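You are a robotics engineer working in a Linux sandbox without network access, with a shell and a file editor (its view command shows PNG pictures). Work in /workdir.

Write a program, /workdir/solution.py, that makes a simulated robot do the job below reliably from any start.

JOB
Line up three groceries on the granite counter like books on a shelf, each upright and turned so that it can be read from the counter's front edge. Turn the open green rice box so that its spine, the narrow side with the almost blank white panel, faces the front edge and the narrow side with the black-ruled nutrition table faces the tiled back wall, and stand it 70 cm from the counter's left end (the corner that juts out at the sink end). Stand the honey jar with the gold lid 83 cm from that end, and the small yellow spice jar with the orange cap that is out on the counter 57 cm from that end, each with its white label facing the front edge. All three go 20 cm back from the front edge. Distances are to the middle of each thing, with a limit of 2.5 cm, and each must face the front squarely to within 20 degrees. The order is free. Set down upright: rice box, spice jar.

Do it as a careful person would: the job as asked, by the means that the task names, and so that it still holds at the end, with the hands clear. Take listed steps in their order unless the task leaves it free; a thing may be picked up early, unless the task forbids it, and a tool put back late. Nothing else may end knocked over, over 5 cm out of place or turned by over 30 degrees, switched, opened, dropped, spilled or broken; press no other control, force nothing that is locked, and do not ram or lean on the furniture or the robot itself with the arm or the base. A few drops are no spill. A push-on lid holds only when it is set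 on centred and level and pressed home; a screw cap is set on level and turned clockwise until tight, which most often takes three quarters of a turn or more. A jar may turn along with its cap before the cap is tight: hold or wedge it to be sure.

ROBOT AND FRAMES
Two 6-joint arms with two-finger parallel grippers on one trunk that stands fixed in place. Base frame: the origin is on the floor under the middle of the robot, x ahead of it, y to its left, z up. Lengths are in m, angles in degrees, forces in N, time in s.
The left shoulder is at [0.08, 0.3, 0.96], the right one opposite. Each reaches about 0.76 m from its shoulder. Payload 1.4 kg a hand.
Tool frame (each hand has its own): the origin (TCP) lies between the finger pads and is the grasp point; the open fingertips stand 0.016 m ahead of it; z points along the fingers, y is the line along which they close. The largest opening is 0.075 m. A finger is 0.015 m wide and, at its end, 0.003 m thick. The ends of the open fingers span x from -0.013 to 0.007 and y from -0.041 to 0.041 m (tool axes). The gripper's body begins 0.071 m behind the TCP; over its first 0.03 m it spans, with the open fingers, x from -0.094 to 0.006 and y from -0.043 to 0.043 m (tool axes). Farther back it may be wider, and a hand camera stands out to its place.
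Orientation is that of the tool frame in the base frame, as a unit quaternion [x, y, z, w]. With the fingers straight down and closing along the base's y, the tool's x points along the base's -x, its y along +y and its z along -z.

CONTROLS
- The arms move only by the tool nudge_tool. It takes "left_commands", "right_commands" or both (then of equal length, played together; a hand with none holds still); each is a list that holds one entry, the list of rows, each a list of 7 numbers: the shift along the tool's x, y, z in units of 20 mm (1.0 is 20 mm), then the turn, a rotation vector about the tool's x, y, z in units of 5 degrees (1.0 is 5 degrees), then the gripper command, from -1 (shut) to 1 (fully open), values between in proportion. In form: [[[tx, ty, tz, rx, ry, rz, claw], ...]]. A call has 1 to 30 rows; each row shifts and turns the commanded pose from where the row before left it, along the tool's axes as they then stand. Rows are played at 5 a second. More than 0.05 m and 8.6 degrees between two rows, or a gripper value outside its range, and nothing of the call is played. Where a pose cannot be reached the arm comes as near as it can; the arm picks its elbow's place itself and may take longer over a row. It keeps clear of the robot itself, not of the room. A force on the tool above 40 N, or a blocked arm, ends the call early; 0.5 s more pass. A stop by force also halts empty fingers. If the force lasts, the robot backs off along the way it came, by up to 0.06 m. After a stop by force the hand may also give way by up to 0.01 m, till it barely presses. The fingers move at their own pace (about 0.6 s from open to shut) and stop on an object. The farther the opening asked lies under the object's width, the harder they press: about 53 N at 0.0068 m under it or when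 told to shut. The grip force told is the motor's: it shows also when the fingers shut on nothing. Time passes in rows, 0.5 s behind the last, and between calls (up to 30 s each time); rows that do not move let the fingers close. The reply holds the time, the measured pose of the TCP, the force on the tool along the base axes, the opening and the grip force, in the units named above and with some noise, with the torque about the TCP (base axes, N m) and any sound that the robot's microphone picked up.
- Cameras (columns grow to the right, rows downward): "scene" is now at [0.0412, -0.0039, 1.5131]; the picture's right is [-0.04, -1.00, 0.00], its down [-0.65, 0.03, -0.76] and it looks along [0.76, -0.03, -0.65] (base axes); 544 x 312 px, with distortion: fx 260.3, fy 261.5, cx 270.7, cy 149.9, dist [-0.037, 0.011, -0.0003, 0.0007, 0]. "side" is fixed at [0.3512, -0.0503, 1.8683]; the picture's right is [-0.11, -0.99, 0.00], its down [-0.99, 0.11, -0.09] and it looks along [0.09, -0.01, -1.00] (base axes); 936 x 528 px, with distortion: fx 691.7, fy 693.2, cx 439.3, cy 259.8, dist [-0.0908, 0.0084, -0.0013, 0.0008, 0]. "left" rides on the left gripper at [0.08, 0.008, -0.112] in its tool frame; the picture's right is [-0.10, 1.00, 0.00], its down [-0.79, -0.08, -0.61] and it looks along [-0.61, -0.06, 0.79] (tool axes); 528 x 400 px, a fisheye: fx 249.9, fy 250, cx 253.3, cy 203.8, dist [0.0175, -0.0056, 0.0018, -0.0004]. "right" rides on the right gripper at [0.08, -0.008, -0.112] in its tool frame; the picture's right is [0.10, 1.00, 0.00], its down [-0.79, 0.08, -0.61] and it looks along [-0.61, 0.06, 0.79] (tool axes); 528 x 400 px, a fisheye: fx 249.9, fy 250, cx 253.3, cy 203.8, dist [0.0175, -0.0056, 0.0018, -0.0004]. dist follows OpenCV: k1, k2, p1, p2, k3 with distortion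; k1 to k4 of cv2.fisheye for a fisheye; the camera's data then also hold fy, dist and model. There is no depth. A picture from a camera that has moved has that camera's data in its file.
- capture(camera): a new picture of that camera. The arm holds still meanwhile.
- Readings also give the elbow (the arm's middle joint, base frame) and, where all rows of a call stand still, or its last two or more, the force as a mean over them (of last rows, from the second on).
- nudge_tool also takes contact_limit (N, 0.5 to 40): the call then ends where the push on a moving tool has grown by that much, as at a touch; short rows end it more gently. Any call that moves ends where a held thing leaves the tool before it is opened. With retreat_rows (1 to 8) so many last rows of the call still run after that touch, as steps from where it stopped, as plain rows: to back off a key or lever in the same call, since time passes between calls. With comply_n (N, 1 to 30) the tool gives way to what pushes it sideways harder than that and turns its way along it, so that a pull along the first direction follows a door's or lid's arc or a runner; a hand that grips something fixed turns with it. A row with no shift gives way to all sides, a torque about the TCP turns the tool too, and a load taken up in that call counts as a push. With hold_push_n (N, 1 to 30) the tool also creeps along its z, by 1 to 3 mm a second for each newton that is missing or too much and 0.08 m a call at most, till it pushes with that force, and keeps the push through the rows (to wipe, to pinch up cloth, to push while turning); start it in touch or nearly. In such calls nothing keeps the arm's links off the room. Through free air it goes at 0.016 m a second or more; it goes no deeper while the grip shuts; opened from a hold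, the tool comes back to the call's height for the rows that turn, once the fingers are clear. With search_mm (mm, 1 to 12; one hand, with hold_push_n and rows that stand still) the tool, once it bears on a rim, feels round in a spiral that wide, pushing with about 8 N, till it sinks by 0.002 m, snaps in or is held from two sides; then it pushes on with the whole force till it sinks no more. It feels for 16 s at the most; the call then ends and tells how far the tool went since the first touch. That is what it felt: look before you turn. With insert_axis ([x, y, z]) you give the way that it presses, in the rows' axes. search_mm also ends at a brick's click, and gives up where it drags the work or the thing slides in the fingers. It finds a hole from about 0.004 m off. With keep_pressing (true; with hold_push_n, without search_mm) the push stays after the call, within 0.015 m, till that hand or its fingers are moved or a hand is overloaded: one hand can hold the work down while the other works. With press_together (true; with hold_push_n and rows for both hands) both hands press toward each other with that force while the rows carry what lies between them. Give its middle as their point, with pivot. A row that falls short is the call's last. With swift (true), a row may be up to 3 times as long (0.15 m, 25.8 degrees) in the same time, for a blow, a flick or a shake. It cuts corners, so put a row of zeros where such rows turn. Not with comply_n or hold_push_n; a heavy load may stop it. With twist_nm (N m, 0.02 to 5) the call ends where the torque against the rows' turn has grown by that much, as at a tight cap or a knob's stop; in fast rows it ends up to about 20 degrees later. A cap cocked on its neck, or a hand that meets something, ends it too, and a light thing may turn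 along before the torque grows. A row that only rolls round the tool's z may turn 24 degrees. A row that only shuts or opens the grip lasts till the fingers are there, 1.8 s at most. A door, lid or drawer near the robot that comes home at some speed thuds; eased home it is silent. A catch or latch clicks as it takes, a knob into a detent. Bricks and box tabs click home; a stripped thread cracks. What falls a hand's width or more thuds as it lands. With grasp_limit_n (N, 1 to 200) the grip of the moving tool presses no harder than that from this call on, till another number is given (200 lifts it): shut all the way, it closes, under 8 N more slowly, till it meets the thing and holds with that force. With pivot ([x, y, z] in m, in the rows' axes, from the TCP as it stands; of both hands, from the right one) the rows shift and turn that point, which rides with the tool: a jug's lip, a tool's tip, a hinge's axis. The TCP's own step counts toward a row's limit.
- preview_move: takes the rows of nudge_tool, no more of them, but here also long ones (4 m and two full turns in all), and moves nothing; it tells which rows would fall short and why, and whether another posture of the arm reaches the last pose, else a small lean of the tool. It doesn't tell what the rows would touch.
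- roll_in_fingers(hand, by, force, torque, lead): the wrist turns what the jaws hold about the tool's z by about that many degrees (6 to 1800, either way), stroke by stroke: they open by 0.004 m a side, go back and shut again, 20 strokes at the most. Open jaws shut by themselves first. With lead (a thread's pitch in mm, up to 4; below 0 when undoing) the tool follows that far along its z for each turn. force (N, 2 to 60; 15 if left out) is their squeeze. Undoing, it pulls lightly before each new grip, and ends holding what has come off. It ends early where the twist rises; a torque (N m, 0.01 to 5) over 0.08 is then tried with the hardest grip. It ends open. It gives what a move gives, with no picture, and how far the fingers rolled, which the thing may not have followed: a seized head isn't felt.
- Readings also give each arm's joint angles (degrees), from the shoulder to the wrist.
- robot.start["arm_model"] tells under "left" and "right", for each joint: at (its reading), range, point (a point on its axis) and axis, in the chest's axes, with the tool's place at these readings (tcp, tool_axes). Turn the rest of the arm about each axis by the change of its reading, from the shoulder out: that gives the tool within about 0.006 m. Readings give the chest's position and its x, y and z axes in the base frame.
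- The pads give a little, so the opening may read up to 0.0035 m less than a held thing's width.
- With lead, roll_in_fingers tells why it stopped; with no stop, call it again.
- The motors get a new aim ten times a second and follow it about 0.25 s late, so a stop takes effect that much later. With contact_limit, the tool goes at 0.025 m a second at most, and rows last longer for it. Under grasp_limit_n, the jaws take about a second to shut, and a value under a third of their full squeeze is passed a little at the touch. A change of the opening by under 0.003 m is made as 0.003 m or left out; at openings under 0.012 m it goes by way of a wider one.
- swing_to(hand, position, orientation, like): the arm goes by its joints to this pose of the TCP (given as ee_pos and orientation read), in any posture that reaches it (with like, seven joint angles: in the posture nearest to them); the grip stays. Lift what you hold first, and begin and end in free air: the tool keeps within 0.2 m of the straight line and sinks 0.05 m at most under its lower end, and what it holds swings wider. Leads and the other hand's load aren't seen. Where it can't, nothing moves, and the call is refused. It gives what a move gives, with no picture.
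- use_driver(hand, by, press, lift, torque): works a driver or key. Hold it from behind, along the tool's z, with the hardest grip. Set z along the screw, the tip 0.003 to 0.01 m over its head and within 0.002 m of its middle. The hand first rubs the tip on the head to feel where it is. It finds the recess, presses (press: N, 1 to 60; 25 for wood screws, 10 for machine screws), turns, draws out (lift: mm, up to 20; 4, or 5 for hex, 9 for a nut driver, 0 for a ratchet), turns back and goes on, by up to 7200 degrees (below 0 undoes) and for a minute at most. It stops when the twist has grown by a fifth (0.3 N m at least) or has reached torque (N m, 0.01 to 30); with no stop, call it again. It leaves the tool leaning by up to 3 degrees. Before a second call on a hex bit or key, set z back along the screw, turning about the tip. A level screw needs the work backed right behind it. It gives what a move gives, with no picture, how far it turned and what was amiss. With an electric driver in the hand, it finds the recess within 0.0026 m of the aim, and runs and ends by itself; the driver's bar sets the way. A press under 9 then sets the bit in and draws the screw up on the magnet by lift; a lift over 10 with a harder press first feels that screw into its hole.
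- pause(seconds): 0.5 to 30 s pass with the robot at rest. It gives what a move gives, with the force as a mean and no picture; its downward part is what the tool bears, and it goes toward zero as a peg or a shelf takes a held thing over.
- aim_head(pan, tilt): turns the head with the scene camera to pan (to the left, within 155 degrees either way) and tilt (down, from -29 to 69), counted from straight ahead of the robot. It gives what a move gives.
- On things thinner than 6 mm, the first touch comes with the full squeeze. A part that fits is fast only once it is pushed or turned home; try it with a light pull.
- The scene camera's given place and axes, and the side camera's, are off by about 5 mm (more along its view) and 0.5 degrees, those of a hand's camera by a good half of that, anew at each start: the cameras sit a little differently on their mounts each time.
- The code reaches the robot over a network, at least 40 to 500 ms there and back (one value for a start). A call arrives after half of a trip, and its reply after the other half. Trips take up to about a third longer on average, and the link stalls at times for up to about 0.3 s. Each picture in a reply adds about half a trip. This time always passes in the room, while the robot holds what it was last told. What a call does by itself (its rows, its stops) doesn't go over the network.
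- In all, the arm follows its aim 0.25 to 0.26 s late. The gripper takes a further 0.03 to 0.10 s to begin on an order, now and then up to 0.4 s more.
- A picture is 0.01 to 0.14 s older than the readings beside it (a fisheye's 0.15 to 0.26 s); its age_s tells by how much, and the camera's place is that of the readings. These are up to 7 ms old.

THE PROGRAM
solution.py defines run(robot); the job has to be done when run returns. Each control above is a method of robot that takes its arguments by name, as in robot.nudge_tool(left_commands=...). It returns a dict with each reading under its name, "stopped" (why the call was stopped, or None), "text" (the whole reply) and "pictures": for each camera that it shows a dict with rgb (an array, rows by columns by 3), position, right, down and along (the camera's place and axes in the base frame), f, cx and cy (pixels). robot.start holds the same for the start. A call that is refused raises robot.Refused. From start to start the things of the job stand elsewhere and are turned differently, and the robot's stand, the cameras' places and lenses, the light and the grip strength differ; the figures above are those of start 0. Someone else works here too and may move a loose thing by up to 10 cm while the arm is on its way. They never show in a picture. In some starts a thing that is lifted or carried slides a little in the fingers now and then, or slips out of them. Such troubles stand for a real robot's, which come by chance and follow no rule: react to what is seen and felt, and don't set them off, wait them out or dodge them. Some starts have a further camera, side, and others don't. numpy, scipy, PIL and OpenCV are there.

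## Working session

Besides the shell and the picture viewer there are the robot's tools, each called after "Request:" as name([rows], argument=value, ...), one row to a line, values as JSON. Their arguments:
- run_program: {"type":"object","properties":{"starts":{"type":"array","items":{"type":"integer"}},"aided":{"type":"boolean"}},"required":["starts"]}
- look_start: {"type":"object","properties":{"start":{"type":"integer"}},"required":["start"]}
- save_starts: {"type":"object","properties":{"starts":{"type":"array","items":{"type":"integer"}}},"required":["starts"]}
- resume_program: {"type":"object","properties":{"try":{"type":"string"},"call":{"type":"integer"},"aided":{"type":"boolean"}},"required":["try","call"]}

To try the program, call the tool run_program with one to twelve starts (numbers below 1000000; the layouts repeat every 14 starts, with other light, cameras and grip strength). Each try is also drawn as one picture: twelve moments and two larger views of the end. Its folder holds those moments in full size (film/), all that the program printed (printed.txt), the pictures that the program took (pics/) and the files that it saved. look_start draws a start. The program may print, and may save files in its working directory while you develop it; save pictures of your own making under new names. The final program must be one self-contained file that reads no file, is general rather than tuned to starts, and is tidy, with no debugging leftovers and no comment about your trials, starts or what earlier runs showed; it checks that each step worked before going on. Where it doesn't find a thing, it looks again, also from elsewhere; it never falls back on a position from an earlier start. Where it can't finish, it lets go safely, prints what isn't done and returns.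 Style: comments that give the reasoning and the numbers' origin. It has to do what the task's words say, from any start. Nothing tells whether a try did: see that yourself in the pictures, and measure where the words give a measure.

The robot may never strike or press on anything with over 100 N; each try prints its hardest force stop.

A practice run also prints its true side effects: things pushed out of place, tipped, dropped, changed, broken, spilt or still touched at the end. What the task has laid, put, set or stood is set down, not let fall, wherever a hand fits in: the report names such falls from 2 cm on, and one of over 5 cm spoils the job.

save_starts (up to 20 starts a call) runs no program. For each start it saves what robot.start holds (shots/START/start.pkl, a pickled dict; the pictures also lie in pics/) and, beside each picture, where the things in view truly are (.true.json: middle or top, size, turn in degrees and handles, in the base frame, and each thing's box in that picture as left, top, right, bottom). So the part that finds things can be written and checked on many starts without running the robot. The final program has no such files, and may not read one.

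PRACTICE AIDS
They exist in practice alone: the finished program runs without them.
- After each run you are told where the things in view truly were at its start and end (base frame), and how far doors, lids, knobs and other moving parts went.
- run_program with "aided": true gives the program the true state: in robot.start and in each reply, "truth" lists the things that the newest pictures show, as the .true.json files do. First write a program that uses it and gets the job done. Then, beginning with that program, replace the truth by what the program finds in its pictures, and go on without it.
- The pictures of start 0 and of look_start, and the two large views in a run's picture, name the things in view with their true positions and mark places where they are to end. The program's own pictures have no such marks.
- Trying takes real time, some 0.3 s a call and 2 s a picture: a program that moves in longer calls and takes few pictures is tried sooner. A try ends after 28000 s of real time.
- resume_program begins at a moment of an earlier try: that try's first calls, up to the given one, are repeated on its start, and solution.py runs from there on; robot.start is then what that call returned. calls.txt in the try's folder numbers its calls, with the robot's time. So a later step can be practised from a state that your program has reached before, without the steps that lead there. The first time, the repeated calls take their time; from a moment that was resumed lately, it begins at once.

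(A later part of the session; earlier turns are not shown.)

```bash
cd /workdir && cat dev/p5_job.py dev/p0_dev.py
```

```text
from p4_plan import *  #DEV


# ---------------------------------------------------------------- the job

DEPTH = 0.20            # the job's distance from the front edge
EARLY = 0.007           # aimed short of the job's distances from the left end
NEAR, SQUARE = 0.009, 10.0      # what counts as in place: well within the job's 2.5 cm and 20 degrees
HEAD_VIEWS = ((0, 50), (30, 48), (50, 45), (-35, 50), (15, 62), (15, 35))


class Job:
    def __init__(self, robot):
        self.robot = robot
        self.arms = [Arm(robot, "left"), Arm(robot, "right")]
        self.things = groceries()
        self.counter, self.planner, self.head = None, None, None
        self.kept = None

    # ------------------------------------------------------------ seeing

    def head_view(self, aim):
        if aim != self.head:
            self.robot.aim_head(pan=aim[0], tilt=aim[1])
            self.head = aim
        return View(self.robot.capture(camera="scene")["pictures"]["scene"])

    def scene(self, aim=HEAD_VIEWS[0]):
        view = self.head_view(aim).moved(self.counter.mount)
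        DEV.keep("scene", view)  #DEV
        return self.counter.balance(view)

    def places(self, thing):
        """Where to seek a thing: on the whole counter, or as far as someone may have pushed it."""
        if thing.foot is None:
            return self.counter.place(*lattice(np.arange(0, 1.5, 0.005), np.arange(0.01, 0.45, 0.005)).T)
        offsets = np.arange(-0.13, 0.13, 0.003)
        return thing.foot + lattice(offsets, offsets, [0])

    def settle(self, thing, pose):
        """Takes a fitted pose over; a box keeps the end for its spine that is nearer to the old one."""
        foot = np.array([*pose[:2], TOP])
        if thing.foot is None or length(foot - thing.foot) > 0.02:
            thing.read = False
        if isinstance(thing, Box):
            before = self.counter.back + 100 if thing.facing is None else thing.facing
            thing.facing = before + wrap(2 * (pose[2] - before)) / 2
        thing.foot = foot

    def glance(self, view):
        """Notes which things the head's view shows elsewhere than believed; gives those not seen."""
        unseen = []
        for thing in self.things:
            pose, score = thing.search(view, self.places(thing))
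            DEV.log("  glance", thing.name, pose, round(score, 2), DEV.err(thing, pose), level=2)  #DEV
            if score < 0.5:
                unseen.append(thing)
            elif thing.foot is None or length(pose[:2] - thing.foot[:2]) > 0.012:
                self.settle(thing, pose)
                thing.read = False
                if thing.facing is None:
                    thing.facing = thing.label_facing(view, thing.foot) or 0.0
        return unseen

    def inspect(self, arm, thing, scene=None):
        """Measures a thing with the hand's camera; False if it is not in that view."""
        view = arm.look(self.counter)
        if isinstance(thing, Box):
            scene = scene or self.scene()
            pose, score = thing.search(scene, self.places(thing))
            if score >= 0.5:
                self.settle(thing, pose)
            pose = np.array([*thing.foot[:2], thing.facing])
            pose, score = thing.sharpen([scene, view], pose, [(0.002, 2), (0.001, 1), (0.0005, 0.5)])
            DEV.log("  inspect", thing.name, pose, round(score, 2), DEV.err(thing, pose))  #DEV
            if score < 0.2:
                return False
            self.settle(thing, pose)
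            end = 0 if (view.position - thing.foot) @ heading(thing.facing) > 0 else 180
            ruling = thing.ruling(view, thing.foot, thing.facing + end)
            DEV.log("  ruling", ruling)  #DEV
            if ruling is not None and not thing.read:
                thing.facing += end + (180 if ruling > 0.06 else 0)
                thing.read = True
            return True
        pose, score = thing.search(view, self.places(thing))
        if score < 0.4:
            DEV.log("  inspect FAILED", thing.name, pose, round(score, 2))  #DEV
            return False
        self.settle(thing, pose)
        facing = thing.label_facing(view, thing.foot)
        if facing is not None:
            thing.facing, thing.read = facing, True
        DEV.log("  inspect", thing.name, pose[:2], thing.facing, round(score, 2), DEV.err(thing, [*pose[:2], thing.facing]), round(length(view.position - thing.foot), 3))  #DEV
        return True

    # ------------------------------------------------------------ deciding

    def goal(self, thing):
        return self.counter.place(thing.along - EARLY, DEPTH), self.counter.back + 180

    def in_place(self, thing):
        foot, facing = self.goal(thing)
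        return thing.read and length(thing.foot - foot) < NEAR and abs(wrap(thing.facing - facing)) < SQUARE

    def others(self, thing):
        return [other for other in self.things if other is not thing]

    def homeward(self, thing, others):
        """A move that brings a thing home, or one after which a second grip turns it well on."""
        foot, facing = self.goal(thing)
        kept = self.kept[1:] if self.kept and self.kept[0] is thing else None
        move = self.planner.move(thing, others, foot, facing, kept)
        if move and abs(wrap(move.facing - facing)) > 6:
            second = self.planner.move(thing.at(foot, move.facing), others, foot, facing)
            if not second or abs(wrap(second.facing - facing)) > max(6, abs(wrap(move.facing - facing)) - 30):
                return None
        return move

    def choose(self, todo):
        """The next thing and its move. If none can go home, one is set aside so that one can."""
        for thing in todo:
            move = self.homeward(thing, self.others(thing))
            if move:
                return thing, move
        spots = self.counter.place(*lattice(np.arange(0.4, 1.05, 0.08), [0.1, 0.18]).T)
        for thing in self.things:
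            others = self.others(thing)
            for spot in spots[np.argsort(length(spots - thing.foot))[:8]]:
                move = self.planner.move(thing, others, spot, thing.facing)
                if move:
                    aside = thing.at(spot, move.facing)
                    if any(self.homeward(aside, others) if one is thing else
                           self.homeward(one, [aside] + [other for other in others if other is not one])
                           for one in todo):
                        return thing, move
        raise Trouble("no way was found to move the " + " or the ".join(thing.name for thing in todo))

    # ------------------------------------------------------------ moving

    def unfold(self):
        """The hands begin below the counter's top: straight up, then out to the sides."""
        for arm in self.arms:
            tcp, axes = arm.pose()
            arm.go(np.array([tcp[0] - 0.01, tcp[1], TOP + 0.12]), axes, BRISK)
            arm.drive(np.linspace(arm.angles, arm.joints(*arm.rest()), 40), BRISK)
            arm.parked = True

    def travel(self, arm, tcp, axes):
        if arm.adrift:
            arm.anchor()
        arm.trim = np.zeros(6)
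        way = self.planner.transit(arm, tcp, axes, self.things)
        if way is None:
            raise Mishap(f"the {arm.side} hand has no free way")
        arm.drive(way, BRISK)

    def park(self, arms):
        for arm in arms:
            if not arm.parked:
                self.travel(arm, *arm.rest())
                arm.parked, self.kept = True, None

    def carry_out(self, thing, move):
        """Goes to a move's first station. Only with that view of the thing is the move begun."""
        arm, tilt, azimuth = move.arm, move.tilt, thing.facing + move.side
        DEV.log(thing.name, arm.side, "az", round(wrap(azimuth)), "->", round(wrap(move.facing + move.side)), "tilt", tilt, "to", move.foot[:2], round(move.facing), "via", move.via)  #DEV
        station = hand_pose(thing, thing.foot, azimuth, tilt, STATIONS[0])
        tcp, axes = arm.pose()
        turn = np.degrees(Rotation.from_matrix(station[1] @ axes.T).magnitude())
        if not (self.kept and self.kept[:2] == (thing, arm) and length(station[0] - tcp) < 0.03 and turn < 12):
            self.park(other for other in self.arms if other is not arm)
            self.travel(arm, *station)
            self.kept = thing, arm, azimuth, tilt
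            scene = self.scene()
            self.glance(scene)
            if not self.inspect(arm, thing, scene):
                self.kept = None
            return
        self.kept = None
        foot = thing.foot
        arm.reach(*hand_pose(thing, thing.foot, azimuth, tilt, STATIONS[1]))
        if not self.inspect(arm, thing) or length(thing.foot - foot) > 0.015:
            self.withdraw(arm, STATIONS[0] - STATIONS[1])
            return
        if isinstance(thing, Box):
            azimuth = thing.facing + move.side
        self.take(arm, thing, azimuth, tilt)
        try:
            self.carry(thing, move, azimuth)
        finally:
            thing.read = False
            self.put(arm, thing, tilt)
        self.kept = thing, arm, move.facing + move.side, tilt
        if not self.inspect(arm, thing):
            self.kept = None

    def withdraw(self, arm, back):
        tcp, axes = arm.pose()
        arm.go(tcp - back * axes[:, 2], axes)

    def take(self, arm, thing, azimuth, tilt):
        arm.reach(*hand_pose(thing, thing.foot, azimuth, tilt))
        DEV.snap(arm, "open")  #DEV
        arm.shut(thing.squeeze)
        DEV.log("  shut", arm.opening, arm.reply[arm.side + "_grasp_force"], (arm.pose()[0] - hand_pose(thing, thing.foot, azimuth, tilt)[0]) * 1000)  #DEV
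        if abs(arm.opening - thing.width + 0.001) > 0.006:
            arm.open()
            self.withdraw(arm, STATIONS[0])
            raise Mishap(f"the grip on the {thing.name} missed")

    def carry(self, thing, move, azimuth):
        arm, tilt = move.arm, move.tilt
        arm.load = thing.mass
        arm.reach(*hand_pose(thing, thing.foot, azimuth, tilt, rise=LIFT), CREEPING)
        DEV.snap(arm, "lifted")  #DEV
        feet, azimuths = self.planner.carriage(thing.at(thing.foot, azimuth - move.side), move, move.via[None])
        arm.drive(arm.joints(*hand_pose(thing, feet[0], azimuths[0], tilt, rise=LIFT)), GENTLE)
        arm.look(self.counter)
        DEV.truth(thing)  #DEV
        DEV.log("  carried", (arm.pose()[0] - hand_pose(thing, move.foot, azimuths[0, -1], tilt, rise=LIFT)[0]) * 1000, arm.opening)  #DEV
        tcp, axes = hand_pose(thing, move.foot, azimuths[0, -1], tilt, rise=LIFT)
        tcp[2] = max(tcp[2], arm.pose()[0][2])
        arm.reach(tcp, axes, CREEPING)
        DEV.snap(arm, "hover")  #DEV

    def put(self, arm, thing, tilt):
        """Lowers a thing where the hand is until the hand no longer follows, and lets it go."""
        tcp, axes = arm.pose()
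        azimuth = bearing(axes[:, 1]) - 90
        before, height = thing.grip_point(tilt)
        while tcp[2] > TOP + height and arm.pose()[0][2] - tcp[2] < 0.007:
            tcp[2] = max(TOP + height, tcp[2] - 0.01)
            arm.go(tcp, axes, CREEPING)
            DEV.log("  down", round((arm.pose()[0][2] - TOP - height) * 1000, 1), (arm.pose()[0] - tcp) * 1000, arm.opening)  #DEV
        for _ in range(4):
            last = arm.pose()[0]
            arm.bear(-0.25)
            DEV.log("  press", round((arm.pose()[0][2] - TOP - height) * 1000, 1), (arm.pose()[0] - last) * 1000, arm.opening)  #DEV
            if last[2] - arm.pose()[0][2] < 0.004:
                break
        arm.bear(0.0)
        DEV.snap(arm, "down")  #DEV
        foot = (arm.pose()[0] + before * heading(azimuth)) * [1, 1, 0] + TOP * UP
        thing.foot = foot
        if isinstance(thing, Box):
            thing.facing = azimuth - self.side
        arm.open()
        self.withdraw(arm, STATIONS[0])

    def do(self):
        self.unfold()
        self.counter = Counter([self.head_view(aim) for aim in HEAD_VIEWS])
        self.planner = Planner(self.counter, self.arms)
        DEV.log("corner", self.counter.corner, self.counter.back)  #DEV
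        self.glance(self.scene())
        for _ in range(14):
            todo = [thing for thing in self.things if not self.in_place(thing)]
            try:
                if todo:
                    thing, move = self.choose(todo)
                    self.side = move.side
                    self.carry_out(thing, move)
                else:
                    self.park(self.arms)
                    self.glance(self.scene())
                    if all(map(self.in_place, self.things)):
                        return
            except Mishap as mishap:
                print(mishap)
                self.kept = None


def run(robot):
    DEV.robot = robot  #DEV
    job = Job(robot)
    DEV.job = job  #DEV
    job.do()
    DEV.log("END", DEV.time); DEV.dump()  #DEV
import numpy as np
np.set_printoptions(precision=3,suppress=True,linewidth=200)
class Dev:
    LEVEL=__LEVEL__; SNAP=__SNAP__; time=0; T={}
    NAMES={'rice box':'long grain rice box'}
    def note(s,r):
        s.time=r.get('time_s',s.time)
        for t in r.get('truth',[]):
            o=s.T.get(t['name'])
            if o and 'centre' in t and t['name']!='lid' and np.abs(np.array(t['centre'])-o['centre']).max()>.003: s.log('     (moved',t['name'],np.array(t['centre'])-o['centre'],t.get('yaw',0)-o.get('yaw',0),')')
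            s.T[t['name']]=t
    def log(s,*a,level=1):
        if level<=s.LEVEL: print(f'{s.time:5.1f}',*a)
    def truth(s,thing):
        t=s.T.get(s.NAMES.get(thing.name,thing.name))
        if t: s.log('     truth',t)
    def err(s,thing,pose):
        t=s.T.get(s.NAMES.get(thing.name,thing.name))
        if not t: return ''
        e=(np.array(pose[:2])-t['centre'][:2])*1000
        y=(pose[2]-t['yaw']+90)%180-90 if 'box' in thing.name else (pose[2]-t['yaw']+90+180)%360-180
        return f'err {e[0]:.1f} {e[1]:.1f} {y:.0f}'
    def snap(s,arm,tag):
        if s.SNAP:
            s.log('     snap',tag); s.robot.capture(camera=arm.side); s.robot.capture(camera='scene')
    K=[]
    def keep(s,cam,view):
        d={k:v for k,v in view.__dict__.items() if k not in('colour','classes')}; d['rgb']=d['rgb'].astype(np.uint8)
        s.K.append(dict(time=s.time,cam=cam,view=d,truth=dict(s.T),belief=[(t.foot,t.facing) for t in s.job.things]))
    def dump(s):
        import pickle
        if s.T: pickle.dump((s.job.counter.__dict__,s.K),open('views.pkl','wb'))
    def wrap(s,robot):
        cap=robot.capture
        class R:
            def __getattr__(r,n): return getattr(robot,n)
            def capture(r,**k):
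                x=cap(**k); s.note(x); return x
        return R()
DEV=Dev()
```

```bash
cd /workdir && cat runs/009_start27/printed.txt | cut -c1-220 | head -70; ls runs/009_start27 runs/009_start27/pics | head -80
```

```text
 12.4 corner [0.351 0.697 0.9  ] -0.04458884318604195
 12.4   glance rice box [ 0.508  0.021 93.9  ] 0.8 err 5.1 2.7 4
 12.4   glance honey jar [ 0.561 -0.344  0.   ] 0.68 err 2.3 -1.9 -67
 12.4   glance spice jar [0.554 0.29  0.   ] 0.65 err 2.3 1.1 -79
 12.4 rice box left az -86 -> 0 tilt 62 to [0.551 0.004] 180 via [0.529 0.012 0.5  ]
 27.1   transit 63 ease 0.024 0.075
 34.7   glance rice box [ 0.508  0.021 93.8  ] 0.8 err 4.6 2.7 4
 34.7   glance honey jar [ 0.561 -0.344  0.   ] 0.68 err 1.8 -1.9 -67
 34.7   glance spice jar [0.554 0.288 0.   ] 0.45 err 2.3 -0.9 -79
 36.5   located (208, 222) shift [-5.751  7.319  9.355] change [-5.751  7.319  9.355] twist [-0.696 -2.365  0.795]
 36.5   inspect rice box [ 0.508  0.021 94.8  ] 0.48 err 4.6 3.2 5
 36.5   ruling 0.0029944165
 36.5 rice box left az -85 -> 0 tilt 62 to [0.551 0.004] 180 via [0.529 0.013 0.5  ]
 39.2    reach [ 0.632  1.211 -1.976] [ 0.337  0.221 -0.006] dq [-0.096  0.476 -0.583  0.756  0.188 -0.423] trim [0. 0. 0. 0. 0. 0.]
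 40.4   located (188, 215) shift [-6.286  5.622 10.233] change [-0.535 -1.697  0.878] twist [-1.094 -2.234  0.725]
 40.4   inspect rice box [ 0.506  0.019 93.2  ] 0.42 err 3.1 1.2 3
 40.4   ruling 0.010742535
 42.9    reach [ 0.184  1.139 -2.533] [0.182 0.346 0.002] dq [-0.12   0.323 -0.142  0.401 -0.003 -0.241] trim [0. 0. 0. 0. 0. 0.]
 45.7   shut 0.048 17.2 [ 0.516 -1.739  3.333]
 49.4      (moved long grain rice box [-0.004  0.002  0.   ] 2.0 )
 49.4    reach [  0.184   3.839 -13.033] [2.201 1.275 1.131] dq [0.078 0.375 0.948 0.49  2.099 0.074] trim [0. 0. 0. 0. 0. 0.]
 51.2    reach [  1.784   5.039 -12.633] [1.908 1.334 1.083] dq [-0.197  0.81   0.255  0.874  1.678 -0.114] trim [0.  0.2 0.5 0.2 1.  0. ]
 53.2    reach [  0.584   2.539 -12.433] [1.91  1.387 0.86 ] dq [0.112 0.868 0.126 0.869 1.708 0.038] trim [-0.1  0.6  0.6  0.7  1.9 -0. ]
 57.2   down 30.2 [-1.6  0.5 10. ] 0.0472
 58.8   press 29.4 [ 0.1  0.2 -0.8] 0.0472
the left hand does not get where it is sent
 64.0 rice box left az -88 -> 0 tilt 70 to [0.551 0.004] 180 via [0.527 0.01  0.5  ]
 64.0   transit 64 ease 0.016 0.059
 69.3   glance rice box [ 0.5    0.021 91.   ] 0.78 err 1.0 0.7 -2
 69.3   glance honey jar [ 0.561 -0.344  0.   ] 0.68 err 2.3 -1.9 -67
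 69.3   glance spice jar [0.555 0.289 0.   ] 0.45 err 3.3 0.1 -79
 71.1   located (176, 197) shift [-6.132  7.463  7.966] change [ 0.153  1.841 -2.267] twist [-0.532 -2.273  0.528]
 71.1   inspect rice box [   0.499    0.021 -267.   ] 0.46 err 0.5 1.2 0
 71.1   ruling 0.0043546367
 71.1 rice box left az -87 -> 0 tilt 70 to [0.551 0.004] 180 via [0.525 0.013 0.5  ]
 74.0    reach [0.268 0.08  4.815] [-0.15  -0.475  0.127] dq [-0.017 -0.434 -0.214 -0.097  0.027  0.275] trim [0. 0. 0. 0. 0. 0.]
 75.2    reach [-1.832 -0.62   1.615] [-0.048  0.038 -0.132] dq [ 0.105 -0.328  0.171  0.159 -0.064  0.028] trim [-0.  -0.2 -0.1 -0.   0.   0.1]
 76.3   located (153, 165) shift [-7.912  5.097  9.847] change [-1.78  -2.366  1.882] twist [-0.858 -2.131  0.282]
 76.3   inspect rice box [   0.499    0.021 -267.   ] 0.42 err 0.5 1.2 0
 76.3   ruling 0.008163948
 79.0    reach [ 0.515 -0.19  -4.347] [ 0.396  0.393 -0.025] dq [ 0.058  0.595 -0.32   0.508  0.217 -0.331] trim [-0.  -0.2 -0.1 -0.   0.   0.1]
 80.5    reach [ 0.915 -0.69  -2.247] [ 0.165 -0.218  0.1  ] dq [ 0.106  0.126  0.254 -0.552  0.298  0.01 ] trim [ 0.   0.1 -0.3  0.2  0.1 -0. ]
 83.3   shut 0.0472 17.8 [1.385 0.39  1.847]
 86.7      (moved long grain rice box [-0.004  0.     0.01 ] 0.0 )
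 86.7    reach [ 0.915 -0.39   5.053] [-0.215 -0.954 -0.087] dq [ 0.018 -0.322 -0.361 -0.106  0.001 -0.211] trim [ 0.   0.1 -0.3  0.2  0.1 -0. ]
 88.3      (moved long grain rice box [0.003 0.    0.003] 0.0 )
 88.3    reach [-0.985 -0.39   1.753] [-0.014 -0.139 -0.064] dq [ 0.08  -0.265  0.054  0.082  0.028 -0.009] trim [ 0.  -0.1 -0.4  0.2  0.1 -0.1]
 92.3      (moved long grain rice box [ 0.02  -0.012  0.002] 43.0 )
 96.1      (moved long grain rice box [ 0.024 -0.013  0.006] 43.0 )
 97.2   located (44, 59) shift [-35.055  -1.889  23.137] change [-27.143  -6.986  13.29 ] twist [-2.095 -3.464  2.34 ]
 97.2      truth {'name': 'long grain rice box', 'centre': [0.542, -0.005, 1.006], 'size': [0.115, 0.048, 0.17], 'yaw': -1.0, 'tilt': 3, 'foot_top_z': [0.919, 1.092]}
 97.2   carried [-28.881  -5.147  14.837] 0.0472
 99.6      (moved long grain rice box [0.025 0.006 0.001] -2.0 )
 99.6    reach [ 2.181 -2.553 -1.2  ] [-0.561  0.1   -0.206] dq [-0.071  0.66  -0.821  0.146 -0.461  0.42 ] trim [ 0.  -0.1 -0.4  0.2  0.1 -0.1]
100.7    reach [ 1.581 -0.153  0.5  ] [-0.094 -0.202  0.142] dq [-0.058  0.255 -0.346 -0.13   0.095 -0.005] trim [-0.   0.2 -0.9  0.2 -0.1  0.1]
102.1   down 30.2 [ 2.3 -0.7  7.9] 0.0472
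105.9   press 27.3 [-1.2 -1.5 -2.9] 0.0472
108.9      (moved long grain rice box [-0.002  0.    -0.003] -3.0 )
111.3      (moved long grain rice box [-0.008  0.002 -0.005] 0.0 )
112.4   located (127, 142) shift [-16.509  -3.316  14.821] change [18.546 -1.427 -8.316] twist [-4.346 -2.721  0.067]
112.4   inspect rice box [   0.557    0.001 -182.686] 0.12 err -3.3 2.9 3
112.4 rice box right az 0 -> 0 tilt 62 to [0.551 0.004] 180 via [0.55  0.003 0.5  ]
112.4   transit 34 ease 0.015 0.084
122.8   transit 58 ease 0.024 0.066
131.7   glance rice box [  0.498  -0.075 157.3  ] 0.05 err -61.8 -73.1 -17
131.7   glance honey jar [ 0.561 -0.344  0.   ] 0.68 err 2.3 -1.9 -67
131.7   glance spice jar [0.554 0.29  0.   ] 0.65 err 2.3 1.1 -79
133.5   located (298, 310) shift [  9.143  -5.709 -11.363] change [  9.143  -5.709 -11.363] twist [-1.996  2.394  1.729]
133.5   inspect rice box [   0.559    0.004 -178.686] 0.12 err -0.8 6.4 7
133.5 rice box left az 0 -> 0 tilt 62 to [0.551 0.004] 180 via [0.55  0.003 0.5  ]
runs/009_start27:
calls.txt
film
film.png
pics
printed.txt
solution.py
views.pkl

runs/009_start27/pics:
000_left.json
000_left.png
000_right.json
000_right.png
000_scene.json
000_scene.png
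000_side.json
000_side.png
008_scene.json
008_scene.png
010_scene.json
010_scene.png
012_scene.json
012_scene.png
014_scene.json
014_scene.png
016_scene.json
016_scene.png
018_scene.json
018_scene.png
020_scene.json
020_scene.png
025_scene.json
025_scene.png
027_left.json
027_left.png
031_left.json
031_left.png
032_scene.json
032_scene.png
049_scene.json
049_scene.png
051_left.json
051_left.png
056_left.json
056_left.png
057_scene.json
057_scene.png
068_left.json
068_left.png
080_left.json
080_left.png
081_scene.json
081_scene.png
089_scene.json
089_scene.png
091_right.json
091_right.png
098_scene.json
098_scene.png
100_left.json
100_left.png
102_scene.json
102_scene.png
104_left.json
104_left.png
106_scene.json
106_scene.png
108_left.json
108_left.png
110_scene.json
110_scene.png
112_left.json
112_left.png
114_scene.json
114_scene.png
116_left.json
116_left.png
118_scene.json
118_scene.png
```

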